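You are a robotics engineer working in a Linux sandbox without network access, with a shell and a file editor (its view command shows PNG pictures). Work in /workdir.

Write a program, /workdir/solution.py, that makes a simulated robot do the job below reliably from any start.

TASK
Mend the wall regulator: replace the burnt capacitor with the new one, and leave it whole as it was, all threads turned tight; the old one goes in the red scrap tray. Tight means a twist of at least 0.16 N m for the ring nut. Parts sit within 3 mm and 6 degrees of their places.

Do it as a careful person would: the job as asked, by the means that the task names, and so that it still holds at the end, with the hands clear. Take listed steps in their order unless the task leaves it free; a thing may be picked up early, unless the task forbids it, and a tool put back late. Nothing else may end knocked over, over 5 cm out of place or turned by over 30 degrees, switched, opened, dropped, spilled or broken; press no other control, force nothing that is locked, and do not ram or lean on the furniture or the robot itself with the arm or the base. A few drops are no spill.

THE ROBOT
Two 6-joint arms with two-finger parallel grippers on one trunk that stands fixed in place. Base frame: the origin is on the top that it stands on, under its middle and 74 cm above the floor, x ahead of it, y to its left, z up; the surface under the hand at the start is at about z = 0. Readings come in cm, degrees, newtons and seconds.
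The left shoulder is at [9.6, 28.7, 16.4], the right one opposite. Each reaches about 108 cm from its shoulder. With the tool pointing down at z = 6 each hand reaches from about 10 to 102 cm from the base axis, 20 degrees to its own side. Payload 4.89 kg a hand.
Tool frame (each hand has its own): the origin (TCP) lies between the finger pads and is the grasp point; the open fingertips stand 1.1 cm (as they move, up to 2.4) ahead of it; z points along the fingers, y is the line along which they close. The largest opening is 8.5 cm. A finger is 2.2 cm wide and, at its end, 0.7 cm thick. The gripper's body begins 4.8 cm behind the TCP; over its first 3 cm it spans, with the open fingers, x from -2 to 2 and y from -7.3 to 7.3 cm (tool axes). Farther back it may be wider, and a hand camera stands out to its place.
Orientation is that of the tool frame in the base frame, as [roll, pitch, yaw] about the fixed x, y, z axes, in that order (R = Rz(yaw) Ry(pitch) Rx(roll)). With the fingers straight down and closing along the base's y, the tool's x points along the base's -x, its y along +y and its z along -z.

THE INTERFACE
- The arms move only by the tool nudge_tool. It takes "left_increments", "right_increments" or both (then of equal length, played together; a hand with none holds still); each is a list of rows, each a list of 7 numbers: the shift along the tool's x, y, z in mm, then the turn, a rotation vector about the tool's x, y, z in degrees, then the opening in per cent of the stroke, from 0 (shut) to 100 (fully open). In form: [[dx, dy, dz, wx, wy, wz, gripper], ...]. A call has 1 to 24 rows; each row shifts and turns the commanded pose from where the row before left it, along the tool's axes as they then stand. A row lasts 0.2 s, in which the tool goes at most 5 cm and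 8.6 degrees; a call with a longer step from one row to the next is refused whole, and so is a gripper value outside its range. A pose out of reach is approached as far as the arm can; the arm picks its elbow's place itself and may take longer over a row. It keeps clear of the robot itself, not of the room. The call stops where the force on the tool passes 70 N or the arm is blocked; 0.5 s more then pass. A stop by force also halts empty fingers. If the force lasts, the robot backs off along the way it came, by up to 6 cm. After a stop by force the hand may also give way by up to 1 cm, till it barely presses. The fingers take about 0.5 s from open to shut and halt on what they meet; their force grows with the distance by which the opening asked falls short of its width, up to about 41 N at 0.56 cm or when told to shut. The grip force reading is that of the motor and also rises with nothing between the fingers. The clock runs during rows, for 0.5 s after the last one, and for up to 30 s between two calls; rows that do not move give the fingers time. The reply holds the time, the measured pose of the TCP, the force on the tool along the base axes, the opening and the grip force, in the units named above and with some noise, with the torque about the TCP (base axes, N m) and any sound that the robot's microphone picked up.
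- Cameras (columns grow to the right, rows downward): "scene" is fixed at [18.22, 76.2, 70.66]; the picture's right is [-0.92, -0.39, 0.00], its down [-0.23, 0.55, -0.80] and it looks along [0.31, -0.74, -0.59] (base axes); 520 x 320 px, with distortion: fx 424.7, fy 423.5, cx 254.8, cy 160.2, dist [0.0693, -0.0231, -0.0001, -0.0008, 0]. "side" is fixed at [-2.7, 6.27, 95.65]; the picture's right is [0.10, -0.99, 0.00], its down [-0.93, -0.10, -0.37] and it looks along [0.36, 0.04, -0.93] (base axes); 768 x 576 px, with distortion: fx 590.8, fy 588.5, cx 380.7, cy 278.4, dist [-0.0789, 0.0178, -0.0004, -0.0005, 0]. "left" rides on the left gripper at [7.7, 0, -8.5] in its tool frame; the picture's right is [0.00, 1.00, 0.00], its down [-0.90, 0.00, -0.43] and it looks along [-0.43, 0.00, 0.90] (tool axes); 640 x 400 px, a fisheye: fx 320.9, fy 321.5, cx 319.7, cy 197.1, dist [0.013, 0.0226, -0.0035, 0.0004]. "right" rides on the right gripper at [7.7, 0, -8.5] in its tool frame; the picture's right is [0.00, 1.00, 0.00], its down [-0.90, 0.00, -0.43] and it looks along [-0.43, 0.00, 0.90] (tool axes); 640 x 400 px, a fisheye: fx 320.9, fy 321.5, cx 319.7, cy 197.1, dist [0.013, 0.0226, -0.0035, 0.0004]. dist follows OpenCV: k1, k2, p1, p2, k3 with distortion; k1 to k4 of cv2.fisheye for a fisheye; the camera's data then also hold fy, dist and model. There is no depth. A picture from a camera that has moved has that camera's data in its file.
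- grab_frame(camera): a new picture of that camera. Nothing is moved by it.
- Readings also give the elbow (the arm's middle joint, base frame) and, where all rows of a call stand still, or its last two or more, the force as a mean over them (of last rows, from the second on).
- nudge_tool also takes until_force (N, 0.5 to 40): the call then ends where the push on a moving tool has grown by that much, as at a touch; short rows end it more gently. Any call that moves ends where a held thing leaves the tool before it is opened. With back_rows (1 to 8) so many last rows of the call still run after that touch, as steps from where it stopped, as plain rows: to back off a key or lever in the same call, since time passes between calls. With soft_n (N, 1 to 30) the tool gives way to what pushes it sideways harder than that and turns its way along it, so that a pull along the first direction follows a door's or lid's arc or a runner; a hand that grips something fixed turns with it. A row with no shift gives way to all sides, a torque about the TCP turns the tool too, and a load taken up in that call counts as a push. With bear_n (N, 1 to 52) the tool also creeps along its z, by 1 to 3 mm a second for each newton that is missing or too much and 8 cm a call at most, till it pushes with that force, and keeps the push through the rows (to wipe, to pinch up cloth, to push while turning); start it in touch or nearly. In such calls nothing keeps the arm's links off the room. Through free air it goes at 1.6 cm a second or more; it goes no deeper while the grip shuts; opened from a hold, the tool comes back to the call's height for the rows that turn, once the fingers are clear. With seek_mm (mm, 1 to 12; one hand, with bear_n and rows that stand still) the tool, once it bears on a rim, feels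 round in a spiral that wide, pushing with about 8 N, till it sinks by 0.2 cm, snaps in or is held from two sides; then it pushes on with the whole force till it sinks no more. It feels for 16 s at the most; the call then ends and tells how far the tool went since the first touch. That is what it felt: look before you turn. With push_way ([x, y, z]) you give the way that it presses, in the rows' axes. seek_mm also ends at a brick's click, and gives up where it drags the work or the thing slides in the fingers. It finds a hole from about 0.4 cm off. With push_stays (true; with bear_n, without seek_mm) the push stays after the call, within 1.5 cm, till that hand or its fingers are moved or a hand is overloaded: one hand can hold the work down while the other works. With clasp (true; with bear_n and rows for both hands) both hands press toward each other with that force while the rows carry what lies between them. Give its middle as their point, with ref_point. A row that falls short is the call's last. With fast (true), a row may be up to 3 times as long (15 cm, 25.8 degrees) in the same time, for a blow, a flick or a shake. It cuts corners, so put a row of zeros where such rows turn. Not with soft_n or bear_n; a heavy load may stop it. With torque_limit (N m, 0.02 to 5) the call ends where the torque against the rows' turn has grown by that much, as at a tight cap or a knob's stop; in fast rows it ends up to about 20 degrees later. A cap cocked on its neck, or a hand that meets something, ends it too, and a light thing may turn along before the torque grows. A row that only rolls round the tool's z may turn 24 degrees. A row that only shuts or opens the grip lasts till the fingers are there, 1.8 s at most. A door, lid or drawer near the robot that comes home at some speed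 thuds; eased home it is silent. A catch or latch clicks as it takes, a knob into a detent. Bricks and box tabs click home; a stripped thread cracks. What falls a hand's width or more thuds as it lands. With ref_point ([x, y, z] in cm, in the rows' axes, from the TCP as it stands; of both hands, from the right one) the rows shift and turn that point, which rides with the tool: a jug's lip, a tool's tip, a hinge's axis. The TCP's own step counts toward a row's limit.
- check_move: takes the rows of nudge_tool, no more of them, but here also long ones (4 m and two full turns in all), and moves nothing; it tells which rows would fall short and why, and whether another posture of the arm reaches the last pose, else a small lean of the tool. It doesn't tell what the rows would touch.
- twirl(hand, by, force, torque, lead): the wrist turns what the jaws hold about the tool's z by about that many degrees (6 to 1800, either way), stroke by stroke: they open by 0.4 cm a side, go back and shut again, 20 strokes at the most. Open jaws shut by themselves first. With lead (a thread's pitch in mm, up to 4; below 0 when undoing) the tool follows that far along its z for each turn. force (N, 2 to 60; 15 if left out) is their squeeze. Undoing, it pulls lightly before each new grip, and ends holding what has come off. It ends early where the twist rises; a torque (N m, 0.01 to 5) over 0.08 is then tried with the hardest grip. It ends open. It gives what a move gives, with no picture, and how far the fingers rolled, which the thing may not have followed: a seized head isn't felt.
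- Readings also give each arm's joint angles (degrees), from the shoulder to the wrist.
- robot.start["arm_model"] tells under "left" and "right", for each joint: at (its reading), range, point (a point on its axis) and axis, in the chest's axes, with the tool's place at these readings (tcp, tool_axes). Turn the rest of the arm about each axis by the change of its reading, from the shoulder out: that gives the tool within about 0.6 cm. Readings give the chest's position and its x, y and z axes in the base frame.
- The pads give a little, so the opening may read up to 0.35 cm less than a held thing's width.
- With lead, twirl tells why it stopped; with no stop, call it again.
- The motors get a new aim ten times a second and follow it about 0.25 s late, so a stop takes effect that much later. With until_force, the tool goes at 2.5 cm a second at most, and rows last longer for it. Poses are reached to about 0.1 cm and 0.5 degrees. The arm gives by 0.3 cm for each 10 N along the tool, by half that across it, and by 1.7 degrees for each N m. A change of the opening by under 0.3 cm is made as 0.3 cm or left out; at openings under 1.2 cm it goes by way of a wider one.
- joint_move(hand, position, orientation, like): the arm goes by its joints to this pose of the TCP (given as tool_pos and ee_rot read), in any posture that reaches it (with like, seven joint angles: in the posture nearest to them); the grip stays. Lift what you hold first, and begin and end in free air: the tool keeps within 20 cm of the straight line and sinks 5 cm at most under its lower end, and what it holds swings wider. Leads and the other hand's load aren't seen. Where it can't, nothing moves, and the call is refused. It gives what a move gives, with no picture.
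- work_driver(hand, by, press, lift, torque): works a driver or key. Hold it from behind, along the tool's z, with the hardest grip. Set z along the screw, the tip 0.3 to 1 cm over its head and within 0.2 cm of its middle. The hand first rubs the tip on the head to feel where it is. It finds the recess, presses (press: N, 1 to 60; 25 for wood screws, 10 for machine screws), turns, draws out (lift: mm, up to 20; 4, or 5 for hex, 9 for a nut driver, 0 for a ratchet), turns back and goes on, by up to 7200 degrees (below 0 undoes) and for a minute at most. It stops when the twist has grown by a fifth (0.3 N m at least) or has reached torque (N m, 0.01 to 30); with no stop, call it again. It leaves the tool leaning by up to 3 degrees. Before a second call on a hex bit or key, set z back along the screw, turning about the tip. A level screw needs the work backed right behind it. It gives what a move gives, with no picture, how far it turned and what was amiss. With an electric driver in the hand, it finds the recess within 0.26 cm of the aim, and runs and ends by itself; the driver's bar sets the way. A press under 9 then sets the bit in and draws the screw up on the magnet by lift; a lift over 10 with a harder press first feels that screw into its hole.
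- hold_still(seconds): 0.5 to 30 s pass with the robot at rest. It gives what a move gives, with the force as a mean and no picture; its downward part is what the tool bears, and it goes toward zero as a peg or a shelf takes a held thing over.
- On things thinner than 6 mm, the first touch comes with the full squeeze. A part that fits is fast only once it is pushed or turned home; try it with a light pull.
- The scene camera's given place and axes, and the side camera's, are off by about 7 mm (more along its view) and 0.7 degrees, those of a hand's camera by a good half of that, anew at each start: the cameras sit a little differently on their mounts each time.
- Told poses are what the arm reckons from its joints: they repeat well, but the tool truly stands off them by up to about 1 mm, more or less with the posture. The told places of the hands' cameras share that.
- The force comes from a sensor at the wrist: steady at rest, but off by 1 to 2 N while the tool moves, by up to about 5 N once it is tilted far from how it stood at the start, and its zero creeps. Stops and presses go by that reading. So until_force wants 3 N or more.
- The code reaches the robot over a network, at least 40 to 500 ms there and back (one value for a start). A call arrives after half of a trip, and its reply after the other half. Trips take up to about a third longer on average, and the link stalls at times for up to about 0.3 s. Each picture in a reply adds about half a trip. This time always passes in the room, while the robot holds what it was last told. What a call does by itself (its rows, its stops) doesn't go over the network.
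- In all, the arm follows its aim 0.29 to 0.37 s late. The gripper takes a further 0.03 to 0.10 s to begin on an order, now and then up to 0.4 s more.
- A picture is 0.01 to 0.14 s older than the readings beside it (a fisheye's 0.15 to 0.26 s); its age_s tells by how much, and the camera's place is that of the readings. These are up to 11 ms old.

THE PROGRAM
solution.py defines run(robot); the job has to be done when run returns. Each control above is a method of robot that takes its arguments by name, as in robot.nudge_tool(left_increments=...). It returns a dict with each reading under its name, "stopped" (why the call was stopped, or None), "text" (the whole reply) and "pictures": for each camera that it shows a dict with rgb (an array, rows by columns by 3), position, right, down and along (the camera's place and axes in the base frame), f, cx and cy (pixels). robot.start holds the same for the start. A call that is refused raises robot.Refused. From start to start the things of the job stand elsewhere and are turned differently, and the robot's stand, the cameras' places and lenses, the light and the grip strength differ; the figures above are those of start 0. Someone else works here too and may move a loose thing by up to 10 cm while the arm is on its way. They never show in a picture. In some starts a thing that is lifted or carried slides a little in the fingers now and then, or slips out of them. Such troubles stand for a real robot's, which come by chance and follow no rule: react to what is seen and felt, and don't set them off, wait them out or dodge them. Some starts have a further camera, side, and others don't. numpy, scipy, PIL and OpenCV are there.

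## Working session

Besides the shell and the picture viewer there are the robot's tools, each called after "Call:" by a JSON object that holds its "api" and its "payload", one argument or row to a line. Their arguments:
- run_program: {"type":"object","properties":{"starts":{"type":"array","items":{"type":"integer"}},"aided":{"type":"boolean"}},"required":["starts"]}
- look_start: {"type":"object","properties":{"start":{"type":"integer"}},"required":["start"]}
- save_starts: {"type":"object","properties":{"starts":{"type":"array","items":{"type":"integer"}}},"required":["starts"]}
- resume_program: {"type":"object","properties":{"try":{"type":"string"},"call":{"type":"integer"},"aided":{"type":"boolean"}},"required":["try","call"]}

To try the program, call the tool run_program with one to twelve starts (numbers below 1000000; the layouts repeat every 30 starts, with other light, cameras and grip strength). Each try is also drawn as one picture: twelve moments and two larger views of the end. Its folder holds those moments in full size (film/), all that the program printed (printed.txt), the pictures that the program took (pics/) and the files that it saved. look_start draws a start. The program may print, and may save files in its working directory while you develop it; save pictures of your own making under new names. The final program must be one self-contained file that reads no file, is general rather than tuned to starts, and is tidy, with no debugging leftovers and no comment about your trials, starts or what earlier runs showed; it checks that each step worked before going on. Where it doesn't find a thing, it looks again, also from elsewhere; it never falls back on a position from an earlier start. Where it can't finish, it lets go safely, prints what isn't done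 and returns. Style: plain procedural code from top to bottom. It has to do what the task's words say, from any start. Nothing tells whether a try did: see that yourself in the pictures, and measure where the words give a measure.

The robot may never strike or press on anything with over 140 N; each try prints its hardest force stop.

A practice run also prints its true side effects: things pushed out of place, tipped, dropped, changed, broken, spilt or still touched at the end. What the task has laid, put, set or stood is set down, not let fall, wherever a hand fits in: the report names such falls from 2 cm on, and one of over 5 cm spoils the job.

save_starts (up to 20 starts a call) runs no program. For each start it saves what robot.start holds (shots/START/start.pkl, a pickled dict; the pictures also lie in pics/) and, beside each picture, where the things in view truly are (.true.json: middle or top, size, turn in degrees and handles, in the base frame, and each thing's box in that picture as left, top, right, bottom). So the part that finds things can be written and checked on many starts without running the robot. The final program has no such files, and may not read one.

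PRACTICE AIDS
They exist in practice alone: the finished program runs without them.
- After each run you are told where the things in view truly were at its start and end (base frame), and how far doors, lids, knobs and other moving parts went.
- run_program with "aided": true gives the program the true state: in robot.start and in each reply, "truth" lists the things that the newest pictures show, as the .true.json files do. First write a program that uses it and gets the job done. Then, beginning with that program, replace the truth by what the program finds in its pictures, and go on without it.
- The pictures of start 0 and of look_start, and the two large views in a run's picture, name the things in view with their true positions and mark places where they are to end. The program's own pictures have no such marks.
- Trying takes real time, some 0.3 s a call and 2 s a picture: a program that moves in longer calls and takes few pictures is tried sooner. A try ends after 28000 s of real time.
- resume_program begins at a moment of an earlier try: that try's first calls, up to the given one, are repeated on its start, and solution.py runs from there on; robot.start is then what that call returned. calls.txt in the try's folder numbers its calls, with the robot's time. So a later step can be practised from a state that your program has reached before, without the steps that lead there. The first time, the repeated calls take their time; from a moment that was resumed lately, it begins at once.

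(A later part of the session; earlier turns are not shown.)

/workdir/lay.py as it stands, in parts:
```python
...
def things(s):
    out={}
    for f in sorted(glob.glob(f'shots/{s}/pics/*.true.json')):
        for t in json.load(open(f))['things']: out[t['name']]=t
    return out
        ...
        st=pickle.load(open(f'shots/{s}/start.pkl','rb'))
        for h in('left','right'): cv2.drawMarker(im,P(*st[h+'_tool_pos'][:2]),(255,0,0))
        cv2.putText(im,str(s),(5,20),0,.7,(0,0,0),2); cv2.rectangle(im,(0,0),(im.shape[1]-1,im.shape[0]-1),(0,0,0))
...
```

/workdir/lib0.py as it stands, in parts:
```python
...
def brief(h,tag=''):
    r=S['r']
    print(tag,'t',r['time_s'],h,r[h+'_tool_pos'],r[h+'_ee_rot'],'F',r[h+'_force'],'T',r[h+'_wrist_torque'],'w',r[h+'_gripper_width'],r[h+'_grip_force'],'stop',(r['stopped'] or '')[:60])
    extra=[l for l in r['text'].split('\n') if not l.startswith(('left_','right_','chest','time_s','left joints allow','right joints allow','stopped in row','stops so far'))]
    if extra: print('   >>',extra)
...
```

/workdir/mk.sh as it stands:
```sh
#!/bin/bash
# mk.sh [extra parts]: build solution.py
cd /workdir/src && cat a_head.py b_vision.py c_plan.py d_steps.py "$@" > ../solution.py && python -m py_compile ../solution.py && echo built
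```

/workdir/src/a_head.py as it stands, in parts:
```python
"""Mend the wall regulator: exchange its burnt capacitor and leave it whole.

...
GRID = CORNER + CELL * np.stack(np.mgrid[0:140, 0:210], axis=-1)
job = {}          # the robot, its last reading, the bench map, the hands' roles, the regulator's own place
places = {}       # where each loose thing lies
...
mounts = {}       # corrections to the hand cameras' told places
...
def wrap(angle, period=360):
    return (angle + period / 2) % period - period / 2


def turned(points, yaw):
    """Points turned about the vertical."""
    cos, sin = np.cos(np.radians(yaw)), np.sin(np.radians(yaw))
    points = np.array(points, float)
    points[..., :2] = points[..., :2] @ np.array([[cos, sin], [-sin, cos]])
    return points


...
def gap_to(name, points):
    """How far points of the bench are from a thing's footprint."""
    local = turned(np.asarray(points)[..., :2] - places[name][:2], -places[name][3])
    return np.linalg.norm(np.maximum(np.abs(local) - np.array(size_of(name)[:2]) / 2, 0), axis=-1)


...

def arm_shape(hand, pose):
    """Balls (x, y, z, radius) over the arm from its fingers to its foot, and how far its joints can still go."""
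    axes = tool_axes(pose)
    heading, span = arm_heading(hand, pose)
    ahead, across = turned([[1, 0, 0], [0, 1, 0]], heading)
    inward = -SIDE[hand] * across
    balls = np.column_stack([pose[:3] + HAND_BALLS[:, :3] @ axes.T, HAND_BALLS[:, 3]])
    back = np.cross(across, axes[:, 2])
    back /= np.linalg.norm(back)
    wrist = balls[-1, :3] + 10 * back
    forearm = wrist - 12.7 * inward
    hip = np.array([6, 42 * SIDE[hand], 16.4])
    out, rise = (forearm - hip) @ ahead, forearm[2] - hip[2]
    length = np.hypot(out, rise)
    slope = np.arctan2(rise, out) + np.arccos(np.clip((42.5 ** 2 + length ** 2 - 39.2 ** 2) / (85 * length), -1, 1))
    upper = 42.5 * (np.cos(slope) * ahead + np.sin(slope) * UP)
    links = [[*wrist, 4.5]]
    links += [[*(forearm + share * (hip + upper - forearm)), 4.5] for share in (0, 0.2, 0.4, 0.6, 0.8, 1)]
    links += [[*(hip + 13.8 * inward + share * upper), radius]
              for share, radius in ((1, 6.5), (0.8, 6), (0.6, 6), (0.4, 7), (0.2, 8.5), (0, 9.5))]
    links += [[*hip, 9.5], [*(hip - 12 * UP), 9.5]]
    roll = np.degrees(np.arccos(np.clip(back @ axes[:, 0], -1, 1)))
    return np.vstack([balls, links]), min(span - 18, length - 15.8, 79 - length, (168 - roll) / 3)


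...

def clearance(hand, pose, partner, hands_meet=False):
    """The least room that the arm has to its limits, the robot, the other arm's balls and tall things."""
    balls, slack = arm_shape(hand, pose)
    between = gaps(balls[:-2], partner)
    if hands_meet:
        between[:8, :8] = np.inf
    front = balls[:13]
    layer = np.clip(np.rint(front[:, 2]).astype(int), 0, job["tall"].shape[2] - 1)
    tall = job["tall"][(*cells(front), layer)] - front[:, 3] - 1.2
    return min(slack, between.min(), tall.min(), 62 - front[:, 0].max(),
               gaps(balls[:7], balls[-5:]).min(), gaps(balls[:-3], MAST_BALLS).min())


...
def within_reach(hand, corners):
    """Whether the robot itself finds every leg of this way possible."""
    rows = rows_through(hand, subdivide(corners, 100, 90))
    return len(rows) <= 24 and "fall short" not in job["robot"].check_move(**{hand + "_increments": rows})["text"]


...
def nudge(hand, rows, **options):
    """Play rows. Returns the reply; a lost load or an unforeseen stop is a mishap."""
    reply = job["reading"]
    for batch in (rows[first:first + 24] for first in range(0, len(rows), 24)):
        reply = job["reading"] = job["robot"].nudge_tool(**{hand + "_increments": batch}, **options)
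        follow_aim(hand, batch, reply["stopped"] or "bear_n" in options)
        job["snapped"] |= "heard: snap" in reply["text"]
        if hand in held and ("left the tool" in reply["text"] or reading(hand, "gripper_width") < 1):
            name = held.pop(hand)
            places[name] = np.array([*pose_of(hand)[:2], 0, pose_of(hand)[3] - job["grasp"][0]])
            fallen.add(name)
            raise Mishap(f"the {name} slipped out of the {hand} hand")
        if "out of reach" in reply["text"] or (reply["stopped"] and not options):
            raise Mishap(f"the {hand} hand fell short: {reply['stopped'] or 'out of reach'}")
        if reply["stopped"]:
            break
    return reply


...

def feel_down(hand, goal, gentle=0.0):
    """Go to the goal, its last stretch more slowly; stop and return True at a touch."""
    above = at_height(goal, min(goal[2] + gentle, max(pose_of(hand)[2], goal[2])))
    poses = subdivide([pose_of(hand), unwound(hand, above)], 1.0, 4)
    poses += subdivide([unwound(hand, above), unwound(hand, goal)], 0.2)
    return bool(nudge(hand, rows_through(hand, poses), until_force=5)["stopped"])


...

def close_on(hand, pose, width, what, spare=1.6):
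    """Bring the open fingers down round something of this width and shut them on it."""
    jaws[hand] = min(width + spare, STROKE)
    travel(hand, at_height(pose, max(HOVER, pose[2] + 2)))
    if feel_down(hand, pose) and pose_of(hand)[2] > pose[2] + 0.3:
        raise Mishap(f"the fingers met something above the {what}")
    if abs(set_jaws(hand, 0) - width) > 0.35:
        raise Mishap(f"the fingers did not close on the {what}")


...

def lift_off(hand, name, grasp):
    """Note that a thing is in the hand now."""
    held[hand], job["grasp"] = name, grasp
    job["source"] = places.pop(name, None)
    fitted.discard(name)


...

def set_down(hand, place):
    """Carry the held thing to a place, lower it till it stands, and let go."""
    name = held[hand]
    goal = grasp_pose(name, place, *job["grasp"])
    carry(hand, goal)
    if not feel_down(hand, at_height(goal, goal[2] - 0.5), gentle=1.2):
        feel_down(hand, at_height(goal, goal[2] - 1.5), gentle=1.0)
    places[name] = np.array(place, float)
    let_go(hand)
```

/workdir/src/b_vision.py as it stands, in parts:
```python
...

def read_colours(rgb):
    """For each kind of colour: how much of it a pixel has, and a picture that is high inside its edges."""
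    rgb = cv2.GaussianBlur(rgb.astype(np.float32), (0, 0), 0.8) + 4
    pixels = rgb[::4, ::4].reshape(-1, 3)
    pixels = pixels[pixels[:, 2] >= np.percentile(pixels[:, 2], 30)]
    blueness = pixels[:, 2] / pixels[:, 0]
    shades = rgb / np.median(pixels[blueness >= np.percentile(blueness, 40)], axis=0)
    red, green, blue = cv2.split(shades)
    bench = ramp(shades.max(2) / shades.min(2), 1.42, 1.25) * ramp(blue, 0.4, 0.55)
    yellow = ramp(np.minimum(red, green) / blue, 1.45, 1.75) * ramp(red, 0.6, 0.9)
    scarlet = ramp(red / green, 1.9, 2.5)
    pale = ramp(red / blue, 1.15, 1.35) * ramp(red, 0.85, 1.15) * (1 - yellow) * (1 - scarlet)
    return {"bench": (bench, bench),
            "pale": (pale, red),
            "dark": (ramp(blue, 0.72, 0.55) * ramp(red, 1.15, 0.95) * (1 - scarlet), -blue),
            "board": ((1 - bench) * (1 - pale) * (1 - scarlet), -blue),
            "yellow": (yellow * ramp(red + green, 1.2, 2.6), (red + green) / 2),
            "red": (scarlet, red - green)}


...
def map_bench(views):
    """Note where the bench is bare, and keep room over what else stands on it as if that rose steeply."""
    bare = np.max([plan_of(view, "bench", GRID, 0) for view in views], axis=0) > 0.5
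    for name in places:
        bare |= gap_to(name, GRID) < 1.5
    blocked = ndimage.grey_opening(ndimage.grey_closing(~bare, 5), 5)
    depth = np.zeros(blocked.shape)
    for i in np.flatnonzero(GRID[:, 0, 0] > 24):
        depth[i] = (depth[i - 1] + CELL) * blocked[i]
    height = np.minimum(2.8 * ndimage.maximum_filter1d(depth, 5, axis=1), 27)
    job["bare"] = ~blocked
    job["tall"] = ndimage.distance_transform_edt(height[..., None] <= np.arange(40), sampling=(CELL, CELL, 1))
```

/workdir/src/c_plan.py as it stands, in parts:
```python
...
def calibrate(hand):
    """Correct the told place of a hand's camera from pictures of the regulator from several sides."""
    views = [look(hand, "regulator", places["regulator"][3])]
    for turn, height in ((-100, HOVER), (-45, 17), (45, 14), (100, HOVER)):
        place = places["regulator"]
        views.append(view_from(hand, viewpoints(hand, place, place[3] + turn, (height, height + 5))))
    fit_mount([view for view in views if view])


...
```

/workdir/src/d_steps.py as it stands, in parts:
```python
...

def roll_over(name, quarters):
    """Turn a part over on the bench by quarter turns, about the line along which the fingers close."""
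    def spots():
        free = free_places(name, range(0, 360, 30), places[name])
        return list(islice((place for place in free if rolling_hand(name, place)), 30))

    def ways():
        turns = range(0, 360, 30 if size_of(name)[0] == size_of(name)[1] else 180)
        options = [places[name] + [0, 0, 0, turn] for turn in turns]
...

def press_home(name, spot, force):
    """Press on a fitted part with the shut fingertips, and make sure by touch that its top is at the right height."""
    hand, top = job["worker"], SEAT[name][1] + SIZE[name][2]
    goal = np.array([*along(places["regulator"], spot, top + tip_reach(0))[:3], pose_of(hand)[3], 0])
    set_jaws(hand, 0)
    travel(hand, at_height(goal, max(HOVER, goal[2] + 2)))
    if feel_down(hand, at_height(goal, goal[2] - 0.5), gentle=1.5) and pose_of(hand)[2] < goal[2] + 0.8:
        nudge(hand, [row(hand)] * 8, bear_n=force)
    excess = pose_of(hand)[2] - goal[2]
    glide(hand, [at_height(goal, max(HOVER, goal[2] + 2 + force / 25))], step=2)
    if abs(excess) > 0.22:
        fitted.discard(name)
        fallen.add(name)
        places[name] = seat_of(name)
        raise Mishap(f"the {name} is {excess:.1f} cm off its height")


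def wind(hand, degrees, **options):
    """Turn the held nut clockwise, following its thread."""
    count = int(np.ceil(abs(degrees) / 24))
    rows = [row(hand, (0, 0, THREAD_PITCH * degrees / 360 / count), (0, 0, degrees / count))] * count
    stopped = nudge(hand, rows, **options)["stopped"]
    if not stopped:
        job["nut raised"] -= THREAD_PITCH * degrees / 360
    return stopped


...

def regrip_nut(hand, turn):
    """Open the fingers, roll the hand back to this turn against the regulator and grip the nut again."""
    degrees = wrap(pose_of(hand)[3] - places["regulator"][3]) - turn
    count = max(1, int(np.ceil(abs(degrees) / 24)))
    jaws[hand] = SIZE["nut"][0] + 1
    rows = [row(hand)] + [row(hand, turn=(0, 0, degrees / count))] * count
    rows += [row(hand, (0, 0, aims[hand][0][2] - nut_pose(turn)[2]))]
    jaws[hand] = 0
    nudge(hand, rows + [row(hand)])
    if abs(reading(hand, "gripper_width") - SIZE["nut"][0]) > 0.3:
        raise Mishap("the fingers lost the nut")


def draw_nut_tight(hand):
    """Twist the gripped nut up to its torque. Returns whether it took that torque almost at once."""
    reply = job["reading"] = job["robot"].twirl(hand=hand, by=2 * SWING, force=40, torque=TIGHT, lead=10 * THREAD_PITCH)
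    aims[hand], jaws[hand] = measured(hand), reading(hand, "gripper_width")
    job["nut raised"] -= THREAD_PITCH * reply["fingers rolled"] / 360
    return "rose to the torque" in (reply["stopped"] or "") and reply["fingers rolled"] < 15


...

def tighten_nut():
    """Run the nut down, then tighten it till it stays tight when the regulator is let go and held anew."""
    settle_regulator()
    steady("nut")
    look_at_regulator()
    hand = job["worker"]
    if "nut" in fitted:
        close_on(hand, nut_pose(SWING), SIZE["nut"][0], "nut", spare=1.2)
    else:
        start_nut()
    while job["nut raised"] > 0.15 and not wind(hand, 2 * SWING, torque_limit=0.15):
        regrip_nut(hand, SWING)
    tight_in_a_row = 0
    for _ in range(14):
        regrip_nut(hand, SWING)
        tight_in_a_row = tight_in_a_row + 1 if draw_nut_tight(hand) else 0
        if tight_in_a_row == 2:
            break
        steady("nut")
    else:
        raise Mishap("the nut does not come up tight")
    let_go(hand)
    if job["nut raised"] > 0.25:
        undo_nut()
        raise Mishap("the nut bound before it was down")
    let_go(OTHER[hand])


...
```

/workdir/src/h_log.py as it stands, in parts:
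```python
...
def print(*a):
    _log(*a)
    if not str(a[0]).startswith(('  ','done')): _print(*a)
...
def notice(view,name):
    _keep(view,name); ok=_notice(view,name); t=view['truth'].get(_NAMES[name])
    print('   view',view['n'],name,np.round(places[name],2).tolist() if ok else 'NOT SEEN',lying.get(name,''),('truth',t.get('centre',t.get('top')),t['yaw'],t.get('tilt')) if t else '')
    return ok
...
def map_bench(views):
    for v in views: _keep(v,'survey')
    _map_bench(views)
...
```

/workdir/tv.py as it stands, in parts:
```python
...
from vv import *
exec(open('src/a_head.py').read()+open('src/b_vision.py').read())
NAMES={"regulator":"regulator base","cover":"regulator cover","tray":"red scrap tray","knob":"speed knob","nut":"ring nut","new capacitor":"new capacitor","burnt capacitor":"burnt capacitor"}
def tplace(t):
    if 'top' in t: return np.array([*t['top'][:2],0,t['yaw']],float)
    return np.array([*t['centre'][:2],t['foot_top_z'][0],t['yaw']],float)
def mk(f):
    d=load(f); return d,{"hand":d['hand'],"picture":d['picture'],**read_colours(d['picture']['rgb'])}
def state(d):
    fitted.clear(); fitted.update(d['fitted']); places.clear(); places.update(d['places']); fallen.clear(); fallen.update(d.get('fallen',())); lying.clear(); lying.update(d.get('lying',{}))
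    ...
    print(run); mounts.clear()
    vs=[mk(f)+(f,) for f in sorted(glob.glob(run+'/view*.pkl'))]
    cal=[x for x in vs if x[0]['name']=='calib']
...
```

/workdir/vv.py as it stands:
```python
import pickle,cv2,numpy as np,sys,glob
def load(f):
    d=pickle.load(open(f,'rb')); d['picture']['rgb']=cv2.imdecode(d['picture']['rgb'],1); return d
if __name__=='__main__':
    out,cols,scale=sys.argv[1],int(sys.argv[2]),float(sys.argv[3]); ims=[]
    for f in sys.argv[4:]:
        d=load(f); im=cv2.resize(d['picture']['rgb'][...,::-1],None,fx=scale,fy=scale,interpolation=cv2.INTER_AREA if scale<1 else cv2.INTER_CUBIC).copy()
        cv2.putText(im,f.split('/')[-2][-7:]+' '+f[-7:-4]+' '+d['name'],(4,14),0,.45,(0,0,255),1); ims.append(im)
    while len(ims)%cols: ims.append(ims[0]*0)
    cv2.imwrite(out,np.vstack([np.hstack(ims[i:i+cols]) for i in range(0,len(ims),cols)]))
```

Call:
{"api": "run_program", "payload": {
  "starts": [50,51,52,53,54,55,56,57,58,59],
  "aided": true
}}

```text
start 50: the program ran to its end; ended at 13 s after 9 calls; force stops 0; side effects: none; picture: runs/029_start50/film.png
truly, at the start (base frame, cm): regulator base middle [23.6, 13.6, 2.8], turned -127.0 degrees; new capacitor middle [37.1, -8.2, 1.1], turned -120.0 degrees; regulator cover middle [23.6, 13.6, 1.9], turned -127.0 degrees; ring nut middle [22.3, 11.9, 3.9], turned -127.0 degrees; speed knob middle [22.3, 11.9, 5.4], turned -127.0 degrees; red scrap tray top [25.1, -3.5, 0.4], turned 125.0 degrees; regulator leaflet middle [55.4, -1.0, 13.3], turned -101.0 degrees; scrap tray middle [25.1, -3.5, 1.3], turned 125.0 degrees
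truly, at the end (base frame, cm): regulator base middle [23.6, 13.6, 2.8], turned -127.0 degrees; new capacitor middle [37.1, -8.2, 1.1], turned -120.0 degrees; regulator cover middle [23.6, 13.6, 1.9], turned -127.0 degrees; ring nut middle [22.3, 11.9, 3.9], turned -127.0 degrees; speed knob middle [22.3, 11.9, 5.4], turned -127.0 degrees; red scrap tray top [25.1, -3.5, 0.4], turned 125.0 degrees; scrap tray middle [25.1, -3.5, 1.3], turned 125.0 degrees; regulator leaflet middle [55.4, -1.0, 13.3], turned -101.0 degrees
real seconds 13 cpu 2

start 51: the program ran to its end; ended at 12 s after 9 calls; force stops 0; side effects: none; picture: runs/029_start51/film.png
truly, at the start (base frame, cm): regulator base middle [34.8, -5.8, 2.8], turned -96.0 degrees; new capacitor middle [32.1, 17.9, 1.1], turned 144.0 degrees; regulator cover middle [34.8, -5.8, 1.9], turned -96.0 degrees; ring nut middle [34.5, -7.9, 3.9], turned -96.0 degrees; speed knob middle [34.5, -7.9, 5.4], turned -96.0 degrees; red scrap tray top [19.5, -9.3, 0.4], turned 10.0 degrees; regulator leaflet middle [54.9, 5.9, 13.3], turned -84.0 degrees
truly, at the end (base frame, cm): regulator base middle [34.8, -5.8, 2.8], turned -96.0 degrees; new capacitor middle [32.1, 17.9, 1.1], turned 144.0 degrees; regulator cover middle [34.8, -5.8, 1.9], turned -96.0 degrees; ring nut middle [34.5, -7.9, 3.9], turned -96.0 degrees; speed knob middle [34.5, -7.9, 5.4], turned -96.0 degrees; red scrap tray top [19.5, -9.3, 0.4], turned 10.0 degrees; scrap tray middle [19.5, -9.3, 1.3], turned 10.0 degrees; regulator leaflet middle [54.9, 5.9, 13.3], turned -84.0 degrees
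real seconds 12 cpu 2

start 52: the program ran to its end; ended at 15 s after 9 calls; force stops 0; side effects: none; picture: runs/029_start52/film.png
truly, at the start (base frame, cm): regulator base middle [36.5, 7.4, 2.8], turned -103.0 degrees; new capacitor middle [24.7, -5.5, 1.1], turned -31.0 degrees; regulator cover middle [36.5, 7.4, 1.9], turned -103.0 degrees; ring nut middle [36.0, 5.3, 3.9], turned -103.0 degrees; speed knob middle [36.0, 5.3, 5.4], turned -103.0 degrees; red scrap tray top [21.1, -17.0, 0.4], turned -176.0 degrees; regulator leaflet middle [60.6, 4.0, 13.3], turned -90.0 degrees
truly, at the end (base frame, cm): regulator base middle [36.5, 7.4, 2.8], turned -103.0 degrees; new capacitor middle [24.7, -5.5, 1.1], turned -31.0 degrees; regulator cover middle [36.5, 7.4, 1.9], turned -103.0 degrees; ring nut middle [36.0, 5.3, 3.9], turned -103.0 degrees; speed knob middle [36.0, 5.3, 5.4], turned -103.0 degrees; red scrap tray top [21.1, -17.0, 0.4], turned -176.0 degrees; scrap tray middle [21.1, -17.0, 1.3], turned -176.0 degrees; regulator leaflet middle [60.6, 4.0, 13.3], turned -90.0 degrees
real seconds 13 cpu 2

start 53: the program ran to its end; ended at 17 s after 9 calls; force stops 0; side effects: none; picture: runs/029_start53/film.png
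truly, at the start (base frame, cm): regulator base middle [23.4, 34.2, 2.8], turned -130.0 degrees; new capacitor middle [37.9, 8.6, 1.1], turned 137.0 degrees; regulator cover middle [23.4, 34.2, 1.9], turned -130.0 degrees; ring nut middle [22.0, 32.5, 3.9], turned -130.0 degrees; speed knob middle [22.0, 32.5, 5.4], turned -130.0 degrees; red scrap tray top [25.0, 13.9, 0.4], turned -131.0 degrees; regulator leaflet middle [53.4, 21.3, 13.3], turned -88.0 degrees; scrap tray middle [25.0, 13.9, 1.3], turned -131.0 degrees
truly, at the end (base frame, cm): regulator base middle [23.4, 34.2, 2.8], turned -130.0 degrees; new capacitor middle [37.9, 8.6, 1.1], turned 137.0 degrees; regulator cover middle [23.4, 34.2, 1.9], turned -130.0 degrees; ring nut middle [22.0, 32.5, 3.9], turned -130.0 degrees; speed knob middle [22.0, 32.5, 5.4], turned -130.0 degrees; red scrap tray top [25.0, 13.9, 0.4], turned -131.0 degrees; regulator leaflet middle [53.4, 21.3, 13.3], turned -88.0 degrees; scrap tray middle [25.0, 13.9, 1.3], turned -131.0 degrees
real seconds 15 cpu 2

start 54: the program ran to its end; ended at 13 s after 9 calls; force stops 0; side effects: none; picture: runs/029_start54/film.png
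truly, at the start (base frame, cm): regulator base middle [31.9, 24.5, 2.8], turned -70.0 degrees; new capacitor middle [11.9, 3.9, 1.1], turned 175.0 degrees; regulator cover middle [31.9, 24.5, 1.9], turned -70.0 degrees; ring nut middle [32.7, 22.5, 3.9], turned -70.0 degrees; speed knob middle [32.7, 22.5, 5.4], turned -70.0 degrees; red scrap tray top [30.3, 4.7, 0.4], turned -97.0 degrees; regulator leaflet middle [52.4, 30.8, 13.3], turned -94.0 degrees; scrap tray middle [30.3, 4.7, 1.3], turned -97.0 degrees
truly, at the end (base frame, cm): regulator base middle [31.9, 24.5, 2.8], turned -70.0 degrees; new capacitor middle [11.9, 3.9, 1.1], turned 175.0 degrees; regulator cover middle [31.9, 24.5, 1.9], turned -70.0 degrees; ring nut middle [32.7, 22.5, 3.9], turned -70.0 degrees; speed knob middle [32.7, 22.5, 5.4], turned -70.0 degrees; red scrap tray top [30.3, 4.7, 0.4], turned -97.0 degrees; scrap tray middle [30.3, 4.7, 1.3], turned -97.0 degrees; regulator leaflet middle [52.4, 30.8, 13.3], turned -94.0 degrees
real seconds 13 cpu 2

start 55: the program ran to its end; ended at 15 s after 9 calls; force stops 0; side effects: none; picture: runs/029_start55/film.png
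truly, at the start (base frame, cm): regulator base middle [25.7, 16.5, 2.8], turned -48.0 degrees; new capacitor middle [34.4, -2.7, 1.1], turned 147.0 degrees; regulator cover middle [25.7, 16.5, 1.9], turned -48.0 degrees; ring nut middle [27.2, 14.9, 3.9], turned -48.0 degrees; speed knob middle [27.2, 14.9, 5.4], turned -48.0 degrees; red scrap tray top [22.6, -6.1, 0.4], turned 166.0 degrees; regulator leaflet middle [55.4, 14.4, 13.3], turned -97.0 degrees; scrap tray middle [22.6, -6.1, 1.3], turned 166.0 degrees
truly, at the end (base frame, cm): regulator base middle [25.7, 16.5, 2.8], turned -48.0 degrees; new capacitor middle [34.4, -2.7, 1.1], turned 147.0 degrees; regulator cover middle [25.7, 16.5, 1.9], turned -48.0 degrees; ring nut middle [27.2, 14.9, 3.9], turned -48.0 degrees; speed knob middle [27.2, 14.9, 5.4], turned -48.0 degrees; red scrap tray top [22.6, -6.1, 0.4], turned 166.0 degrees; scrap tray middle [22.6, -6.1, 1.3], turned 166.0 degrees; regulator leaflet middle [55.4, 14.4, 13.3], turned -97.0 degrees
real seconds 11 cpu 1

start 56: the program ran to its end; ended at 12 s after 9 calls; force stops 0; side effects: none; picture: runs/029_start56/film.png
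truly, at the start (base frame, cm): regulator base middle [35.9, -4.2, 2.8], turned -170.0 degrees; new capacitor middle [23.8, 19.9, 1.1], turned 28.0 degrees; regulator cover middle [35.9, -4.2, 1.9], turned -170.0 degrees; ring nut middle [33.8, -4.6, 3.9], turned -170.0 degrees; speed knob middle [33.8, -4.6, 5.4], turned -170.0 degrees; red scrap tray top [19.3, -2.3, 0.4], turned -44.0 degrees; regulator leaflet middle [56.8, 9.4, 13.3], turned -94.0 degrees
truly, at the end (base frame, cm): regulator base middle [35.9, -4.2, 2.8], turned -170.0 degrees; new capacitor middle [23.8, 19.9, 1.1], turned 28.0 degrees; regulator cover middle [35.9, -4.2, 1.9], turned -170.0 degrees; ring nut middle [33.8, -4.6, 3.9], turned -170.0 degrees; speed knob middle [33.8, -4.6, 5.4], turned -170.0 degrees; red scrap tray top [19.3, -2.3, 0.4], turned -44.0 degrees; scrap tray middle [19.3, -2.3, 1.3], turned -44.0 degrees; regulator leaflet middle [56.8, 9.4, 13.3], turned -94.0 degrees
real seconds 13 cpu 2

start 57: the program ran to its end; ended at 11 s after 9 calls; force stops 0; side effects: none; picture: runs/029_start57/film.png
truly, at the start (base frame, cm): regulator base middle [25.5, 8.5, 2.8], turned -93.0 degrees; new capacitor middle [33.3, -5.6, 1.1], turned 100.0 degrees; regulator cover middle [25.5, 8.5, 1.9], turned -93.0 degrees; ring nut middle [25.3, 6.3, 3.9], turned -93.0 degrees; speed knob middle [25.3, 6.3, 5.4], turned -93.0 degrees; red scrap tray top [13.1, -3.8, 0.4], turned 81.0 degrees; regulator leaflet middle [54.0, 5.9, 13.3], turned -91.0 degrees
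truly, at the end (base frame, cm): regulator base middle [25.5, 8.5, 2.8], turned -93.0 degrees; new capacitor middle [33.3, -5.6, 1.1], turned 100.0 degrees; regulator cover middle [25.5, 8.5, 1.9], turned -93.0 degrees; ring nut middle [25.3, 6.3, 3.9], turned -93.0 degrees; speed knob middle [25.3, 6.3, 5.4], turned -93.0 degrees; red scrap tray top [13.1, -3.8, 0.4], turned 81.0 degrees; regulator leaflet middle [54.0, 5.9, 13.3], turned -91.0 degrees; scrap tray middle [13.1, -3.8, 1.3], turned 81.0 degrees
real seconds 12 cpu 1

start 58: the program ran to its end; ended at 14 s after 9 calls; force stops 0; side effects: none; picture: runs/029_start58/film.png
truly, at the start (base frame, cm): regulator base middle [21.9, 11.8, 2.8], turned -131.0 degrees; new capacitor middle [37.6, 20.1, 1.1], turned 8.0 degrees; regulator cover middle [21.9, 11.8, 1.9], turned -131.0 degrees; ring nut middle [20.4, 10.2, 3.9], turned -131.0 degrees; speed knob middle [20.4, 10.2, 5.4], turned -131.0 degrees; red scrap tray top [35.2, 0.5, 0.4], turned 92.0 degrees; regulator leaflet middle [58.6, 19.2, 13.3], turned -106.0 degrees; scrap tray middle [35.2, 0.5, 1.3], turned 92.0 degrees
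truly, at the end (base frame, cm): regulator base middle [21.9, 11.8, 2.8], turned -131.0 degrees; new capacitor middle [37.6, 20.1, 1.1], turned 8.0 degrees; regulator cover middle [21.9, 11.8, 1.9], turned -131.0 degrees; ring nut middle [20.4, 10.2, 3.9], turned -131.0 degrees; speed knob middle [20.4, 10.2, 5.4], turned -131.0 degrees; red scrap tray top [35.2, 0.5, 0.4], turned 92.0 degrees; scrap tray middle [35.2, 0.5, 1.3], turned 92.0 degrees; regulator leaflet middle [58.6, 19.2, 13.3], turned -106.0 degrees
real seconds 11 cpu 2

start 59: the program ran to its end; ended at 11 s after 9 calls; force stops 0; side effects: none; picture: runs/029_start59/film.png
truly, at the start (base frame, cm): regulator base middle [27.4, -1.1, 2.8], turned -83.0 degrees; new capacitor middle [33.3, 12.3, 1.1], turned 40.0 degrees; regulator cover middle [27.4, -1.1, 1.9], turned -83.0 degrees; ring nut middle [27.7, -3.3, 3.9], turned -83.0 degrees; speed knob middle [27.7, -3.3, 5.4], turned -83.0 degrees; red scrap tray top [13.1, -13.9, 0.4], turned 5.0 degrees; regulator leaflet middle [53.8, 14.2, 13.3], turned -84.0 degrees
truly, at the end (base frame, cm): regulator base middle [27.4, -1.1, 2.8], turned -83.0 degrees; new capacitor middle [33.3, 12.3, 1.1], turned 40.0 degrees; regulator cover middle [27.4, -1.1, 1.9], turned -83.0 degrees; ring nut middle [27.7, -3.3, 3.9], turned -83.0 degrees; speed knob middle [27.7, -3.3, 5.4], turned -83.0 degrees; red scrap tray top [13.1, -13.9, 0.4], turned 5.0 degrees; scrap tray middle [13.1, -13.9, 1.3], turned 5.0 degrees; regulator leaflet middle [53.8, 14.2, 13.3], turned -84.0 degrees
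real seconds 11 cpu 2
```

```bash
cd /workdir && cat > ts.py <<'E'
from tv import *
import os
tiles=[]
for n in range(30,60):
    run=glob.glob(f'runs/02[789]_start{n}')[0]
    vs=[mk(f) for f in sorted(glob.glob(run+'/view*.pkl'))]
    T={}
    for d,v in vs: T.update(d['truth'])
    state(vs[0][0]); places.clear(); mounts.clear(); out=[]
    for name in ('regulator','tray','new capacitor'):
        res=[]
        for d,v in vs:
            old=dict(places); places.pop(name,None); ok=notice(v,name)
            e=places[name]-tplace(T[NAMES[name]]) if ok else None
            res.append('miss' if not ok else f"{np.hypot(*e[:2]):.1f}/{wrap(e[3],180 if name=='tray' else 360):.0f}")
            if name in old: places[name]=old[name]
        out.append(','.join(res))
    map_bench([v for d,v in vs])
    t=T['regulator leaflet']; loc=turned(GRID-t['centre'][:2],-t['yaw']); tb=(np.abs(loc)<np.array(t['size'][:2])/2).all(-1)
    # true tent height
    th=np.where(tb,26.5*(1-np.abs(loc[...,1])/9.65),0)
    hh=(job['tall']==0).sum(-1)
    under=((th-hh)*(GRID[...,0]<62)).max()
    print(n,len(vs),' | '.join(out),'leaflet taken for bare',int((tb&job['bare']).sum()),'height short',round(under,1))
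    im=np.zeros((*tb.shape,3),np.uint8); im[...,0]=job['bare']*160; im[...,1]=np.clip(hh*9,0,255); 
    im[tb^ndimage.binary_erosion(tb)]=(0,0,255)
    for nm in places: im[gap_to(nm,GRID)==0]=255
    im=im[::-1,::-1].copy(); cv2.putText(im,str(n),(2,12),0,.4,(0,255,255),1); im[-1]=90; im[:,-1]=90; tiles.append(im)
cv2.imwrite('v/t.png',np.vstack([np.hstack(tiles[i:i+6]) for i in range(0,30,6)]))
E
python ts.py
```

```text
30 2 0.5/-1,miss | 0.8/-1,0.6/0 | 0.6/-1,0.7/-1 leaflet taken for bare 57 height short 10.5
31 2 1.0/0,0.1/0 | 0.4/-0,0.3/0 | 0.4/1,0.2/1 leaflet taken for bare 20 height short 0.0
32 2 0.6/1,0.4/1 | 0.5/0,0.4/1 | 0.7/-0,0.3/0 leaflet taken for bare 9 height short 0.3
33 2 0.2/0,1.4/0 | 0.5/-0,0.5/-1 | 0.2/0,0.5/-0 leaflet taken for bare 143 height short 2.1
34 2 0.3/1,0.3/1 | 0.6/1,0.2/0 | 0.3/1,0.3/1 leaflet taken for bare 21 height short 0.3
35 2 0.2/-0,0.2/-1 | 0.8/0,0.2/-0 | 0.4/1,0.2/-0 leaflet taken for bare 59 height short 8.2
36 2 0.3/-0,0.1/0 | 0.6/0,0.4/0 | miss,0.1/179 leaflet taken for bare 103 height short 2.4
37 2 0.4/1,1.0/1 | 1.2/0,0.4/0 | 0.8/1,0.3/1 leaflet taken for bare 60 height short 1.1
38 2 0.6/-0,0.4/-0 | 1.0/0,0.4/1 | 0.6/0,0.3/-0 leaflet taken for bare 72 height short 1.4
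39 2 1.8/0,0.6/0 | 0.2/-0,0.6/0 | 0.4/-179,0.4/-179 leaflet taken for bare 97 height short 2.1
40 2 0.4/-0,1.4/-0 | 0.3/1,0.4/0 | 0.4/-0,0.5/-0 leaflet taken for bare 62 height short 0.4
41 2 1.1/0,0.1/-0 | 1.4/0,0.2/0 | 0.6/-179,0.6/-179 leaflet taken for bare 0 height short 0.0
42 2 0.4/-0,0.3/0 | 0.7/-0,0.1/-0 | 0.5/179,0.0/0 leaflet taken for bare 5 height short 0.3
43 2 0.1/-0,0.8/0 | 0.1/-0,0.7/0 | miss,0.8/0 leaflet taken for bare 28 height short 19.1
44 2 0.4/-0,0.3/-0 | 0.6/-1,0.4/-0 | 0.4/-1,0.3/-1 leaflet taken for bare 74 height short 1.4
45 2 0.4/-0,0.7/-0 | 0.6/-0,0.5/-0 | 0.6/-0,0.5/-0 leaflet taken for bare 10 height short -0.0
46 2 0.8/-0,0.7/0 | 1.7/0,0.5/1 | 0.9/1,0.5/1 leaflet taken for bare 58 height short 0.4
47 2 0.4/3,0.6/-0 | 0.8/-0,0.7/-0 | miss,0.8/-2 leaflet taken for bare 37 height short 0.7
48 2 0.5/0,0.6/-1 | 0.2/0,0.7/0 | 0.7/0,0.7/-179 leaflet taken for bare 80 height short 1.5
49 2 0.8/-0,1.3/1 | 1.0/-0,0.8/1 | 0.9/-1,1.0/0 leaflet taken for bare 4 height short -0.0
50 2 1.1/0,0.6/1 | 0.8/-0,0.5/1 | 1.1/180,0.5/0 leaflet taken for bare 21 height short 4.4
51 2 1.2/1,0.5/0 | 0.5/1,0.5/0 | 0.1/1,0.6/0 leaflet taken for bare 44 height short 1.2
52 2 0.6/0,0.3/0 | 0.6/1,0.3/1 | 0.5/-179,miss leaflet taken for bare 175 height short 2.9
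53 2 0.5/1,miss | 0.4/0,0.8/-1 | 0.6/0,miss leaflet taken for bare 28 height short -0.0
54 2 0.4/1,miss | 0.6/-0,0.4/-0 | 0.6/0,0.6/-0 leaflet taken for bare 38 height short 0.5
55 2 0.4/1,0.1/1 | 0.6/0,0.3/-0 | 0.7/0,0.1/0 leaflet taken for bare 44 height short 0.6
56 2 miss,0.3/-0 | 0.4/0,0.4/-0 | miss,0.6/-0 leaflet taken for bare 74 height short 1.9
57 2 0.3/-0,0.7/-0 | 0.6/-0,1.0/-0 | 0.6/0,0.4/-0 leaflet taken for bare 75 height short 1.6
58 2 0.5/-0,miss | 0.6/-1,0.6/0 | 0.7/1,0.7/1 leaflet taken for bare 81 height short 20.0
59 2 0.9/-0,0.1/-1 | 0.3/-0,0.4/-1 | 0.3/1,0.1/0 leaflet taken for bare 100 height short 1.9
```

View /workdir/v/t.png

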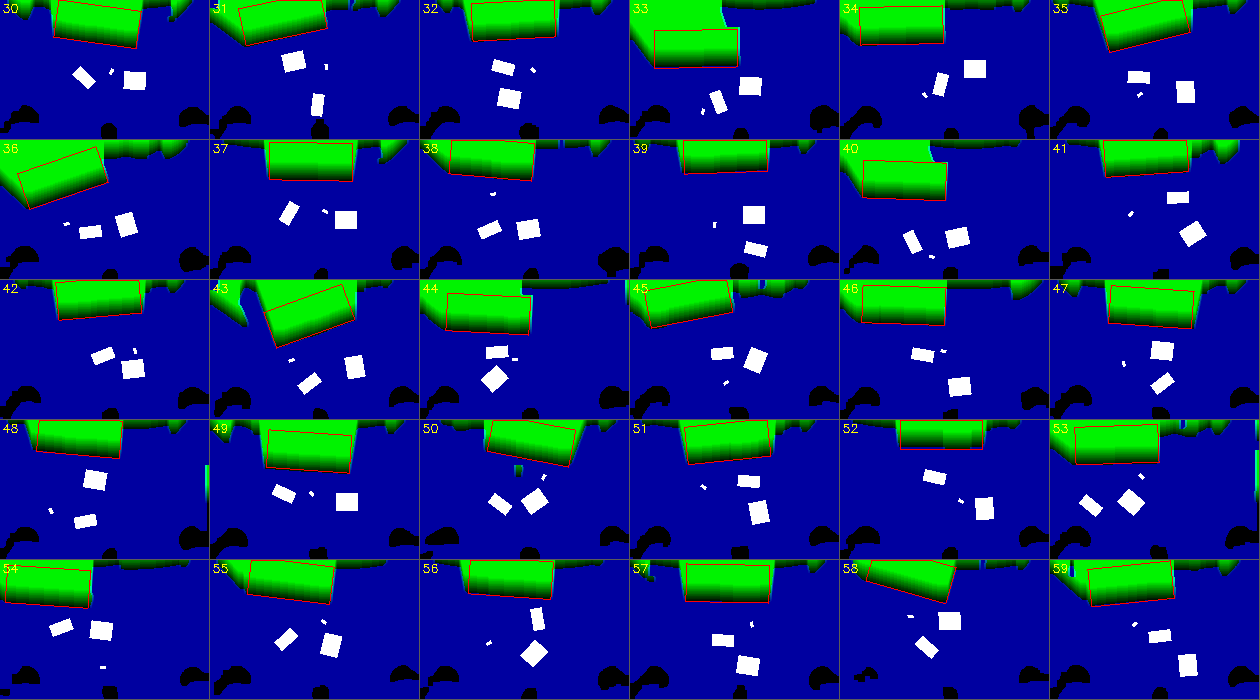

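```bash
cd /workdir && python - <<'E'
p='src/b_vision.py'; s=open(p).read()
s=s.replace('''    height = np.minimum(2.8 * ndimage.maximum_filter1d(depth, 5, axis=1), 27)
''','''    height = np.minimum(2.8 * ndimage.maximum_filter1d(depth, 11, axis=1), 27) * ndimage.grey_dilation(blocked, 3)
''')
open(p,'w').write(s)
E
cat > dry.py <<'E'
import sys,pickle,time,io,contextlib,numpy as np,traceback,glob,cv2
from scipy.spatial.transform import Rotation
from lay import things
from vv import load
SRC=''.join(open('src/'+f).read() for f in ('a_head.py','b_vision.py','c_plan.py','d_steps.py'))
NAMES={"regulator":"regulator base","cover":"regulator cover","tray":"red scrap tray","knob":"speed knob","nut":"ring nut","new capacitor":"new capacitor","burnt capacitor":"burnt capacitor"}
def tplace(t):
    if 'top' in t: return np.array([*t['top'][:2],0,t['yaw']],float)
    return np.array([*t['centre'][:2],t['foot_top_z'][0],t['yaw']],float)
class Fake:
    class Refused(Exception): pass
    def __init__(s,n,g):
        s.start=pickle.load(open(f'shots/{n}/start.pkl','rb')); s.r={k:v for k,v in s.start.items() if k!='pictures'}; s.g=g; s.t=0; s.n=0; s.least=9; s.where=''
    def check_move(s,**k): return {'text':'every row is in reach'}
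    def twirl(s,hand,**k):
        s.r=dict(s.r,stopped='the twist at the wrist rose to the torque asked for'); s.r['fingers rolled']=3; s.r[hand+'_gripper_width']=3.4; s.t+=15; return s.r
    def nudge_tool(s,**k):
        h='left' if 'left_increments' in k else 'right'; rows=k[h+'_increments']; assert 1<=len(rows)<=24
        p=np.array(s.r[h+'_tool_pos'],float); R=Rotation.from_euler('xyz',s.r[h+'_ee_rot'],degrees=True).as_matrix()
        f=sys._getframe(1); names=[]; loc={}
        while f: names.append(f.f_code.co_name); loc.setdefault(f.f_code.co_name,f.f_locals); f=f.f_back
        g=s.g; r=dict(s.r); r['stopped']=None; r['text']=''; s.r=r
        for w in rows:
            assert np.linalg.norm(w[:3])<=50 and (np.linalg.norm(w[3:6])<=8.6 or (abs(w[5])<=24 and np.hypot(w[3],w[4])<1e-6)),w
            assert 0<=w[6]<=100
            p=p+R@np.array(w[:3])/10; R=R@Rotation.from_rotvec(w[3:6],degrees=True).as_matrix(); s.t+=max(.2,np.linalg.norm(w[:3])/25 if 'until_force' in k else 0)
            r[h+'_tool_pos']=p.tolist(); r[h+'_ee_rot']=Rotation.from_matrix(R).as_euler('xyz',degrees=True).tolist(); g['job']['reading']=r
            o=g['OTHER'][h]; c=g['clearance'](h,g['pose_of'](h),g['arm_shape'](o,g['pose_of'](o))[0],True)
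            if c<s.least and s.t>12: s.least=c; s.where=(h,names[1:5],g['pose_of'](h).round())
        s.t+=.9
        if rows[-1][6]>0: r[h+'_gripper_width']=rows[-1][6]*.0853
        elif 'close_on' in loc: r[h+'_gripper_width']=loc['close_on']['width']
        elif 'steady' in loc: r[h+'_gripper_width']=5.9
        elif 'roll_over' in loc and 'width' in loc['roll_over'] and 'bring' not in loc: r[h+'_gripper_width']=loc['roll_over']['width']
        elif 'regrip_nut' in loc: r[h+'_gripper_width']=2.6
        elif 'press_home' in loc: r[h+'_gripper_width']=0
        if 'feel_down' in loc and names[2] in('set_down','insert','press_home'):
            r['stopped']='touch'; r[h+'_tool_pos'][2]=loc[names[2]]['goal'][2]
        if 'wind' in loc and 'tighten_nut' in loc and g['job']['nut raised']<.08: r['stopped']='torque'
        if 'bear_n' in k: r['text']='heard: snap'
        return r
def setup(n):
    g={}; exec(SRC,g); T=things(n); rob=Fake(n,g)
    vs=[load(f) for f in sorted(glob.glob(glob.glob(f'runs/02[789]_start{n+30}')[0]+'/view*.pkl'))]
    vs=[{"hand":d['hand'],"picture":d['picture'],**g['read_colours'](d['picture']['rgb'])} for d in vs]
    mb=g['map_bench']; g['map_bench']=lambda v:mb(vs)
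    def take_view(h): rob.n+=1; rob.t+=.5; return {'hand':h}
    def notice(view,name):
        if name not in g['places']: g['places'][name]=tplace(T[NAMES[name]])
        return True
    g.update(take_view=take_view,notice=notice,pointer_yaw=lambda v,p:p[3],fit_mount=lambda v:g['mounts'].__setitem__(v[0]['hand'],np.zeros(6)))
    return g,rob
def one(n):
    g,rob=setup(n); log=[]
    lo=g['lift_off']; sd=g['set_down']
    def lift_off(h,name,grasp): log.append(f"{h[0]}:{name[:3]}"+(f"{grasp}" if grasp[1] and name!='knob' else '')); lo(h,name,grasp)
    def set_down(h,place): log.append('>'+str(np.round(place[[0,1,3]]).astype(int).tolist()).replace(' ','')); sd(h,place)
    g['lift_off']=lift_off; g['set_down']=set_down
    t=time.time(); buf=io.StringIO()
    with contextlib.redirect_stdout(buf): g['run'](rob)
    bad=[l for l in buf.getvalue().split('\n') if l and not l.startswith('done')]
    print(n,f'cpu {time.time()-t:.0f} sim {rob.t:.0f} pics {rob.n} least {rob.least:.1f}',rob.where if rob.least<-.3 else '',' '.join(log).replace(', ',',').replace(' >','>') if V else len(log),bad[:3] or '',flush=True)
V='-v' in sys.argv
if __name__=='__main__':
  for n in ([int(a) for a in sys.argv[1:] if a!='-v'] or range(30)):
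    try: one(n)
    except Exception: print(n); traceback.print_exc(); break
E
export OMP_NUM_THREADS=1; (python dry.py $(seq 0 14) > v/d1.txt 2>&1 & python dry.py $(seq 15 29) > v/d2.txt 2>&1; wait); cat v/d1.txt v/d2.txt
```

```text
0 cpu 2 sim 478 pics 25 least 2.0  12 
1 cpu 4 sim 528 pics 28 least 1.0  16 
2 cpu 2 sim 477 pics 25 least 1.2  12 
3 cpu 10 sim 559 pics 30 least 0.7  18 
4 cpu 3 sim 531 pics 28 least -0.6 ('right', ['glide', 'rest', 'make_way_for', 'view_from'], array([ 32., -12.,  10., 240.,  38.])) 16 
5 cpu 3 sim 509 pics 28 least 2.1  16 
6 cpu 3 sim 514 pics 28 least 1.6  16 
7 cpu 3 sim 537 pics 28 least 0.8  16 
8 cpu 5 sim 522 pics 28 least 0.3  16 
9 cpu 5 sim 530 pics 28 least 0.5  16 
10 cpu 9 sim 591 pics 30 least 0.6  18 
11 cpu 2 sim 472 pics 25 least 2.0  12 
12 cpu 3 sim 523 pics 28 least 2.8  16 
13 cpu 4 sim 534 pics 28 least 1.5  16 
14 cpu 6 sim 524 pics 28 least 1.4  16 
15 cpu 3 sim 518 pics 28 least 1.7  16 
16 cpu 3 sim 503 pics 27 least 0.8  14 
17 cpu 3 sim 525 pics 28 least 1.0  16 
18 cpu 4 sim 527 pics 28 least 1.3  16 
19 cpu 2 sim 485 pics 25 least 0.8  12 
20 cpu 2 sim 491 pics 25 least 0.7  12 
21 cpu 2 sim 474 pics 25 least 3.2  12 
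22 cpu 2 sim 480 pics 25 least 2.1  12 
23 cpu 4 sim 522 pics 28 least -0.1  16 
24 cpu 8 sim 541 pics 28 least 0.6  16 
25 cpu 3 sim 522 pics 28 least 0.8  16 
26 cpu 3 sim 514 pics 28 least 0.9  16 
27 cpu 3 sim 518 pics 28 least 1.1  16 
28 cpu 2 sim 486 pics 25 least 2.9  12 
29 cpu 2 sim 477 pics 25 least 1.7  12 
```

```bash
cd /workdir && ./mk.sh h_log.py
```

```text
built
```

Call:
{"api": "run_program", "payload": {
  "starts": [62]
}}

```text
start 62: the program ran to its end; ended at 667 s after 271 calls; force stops 0; side effects: none; picture: runs/030_start62/film.png
truly, at the start (base frame, cm): regulator base middle [32.4, 12.7, 2.8], turned -106.0 degrees; new capacitor middle [31.0, -2.4, 1.1], turned -44.0 degrees; regulator cover middle [32.4, 12.7, 1.9], turned -106.0 degrees; ring nut middle [31.8, 10.6, 3.9], turned -106.0 degrees; speed knob middle [31.8, 10.6, 5.4], turned -106.0 degrees; red scrap tray top [16.9, 9.8, 0.4], turned 79.0 degrees; regulator leaflet middle [55.6, 8.0, 13.3], turned -87.0 degrees
truly, at the end (base frame, cm): regulator base middle [32.3, 12.6, 2.8], turned -106.0 degrees; new capacitor middle [32.9, 14.8, 1.9], turned -106.0 degrees; regulator cover middle [32.3, 12.6, 1.9], turned -106.0 degrees; ring nut middle [31.7, 10.5, 3.9], turned -97.0 degrees; speed knob middle [31.7, 10.5, 5.4], turned -110.0 degrees; burnt capacitor middle [16.8, 9.8, 1.5], turned 170.0 degrees; red scrap tray top [16.9, 9.8, 0.4], turned 79.0 degrees; regulator leaflet middle [55.6, 8.0, 13.3], turned -87.0 degrees
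real seconds 770 cpu 10
```

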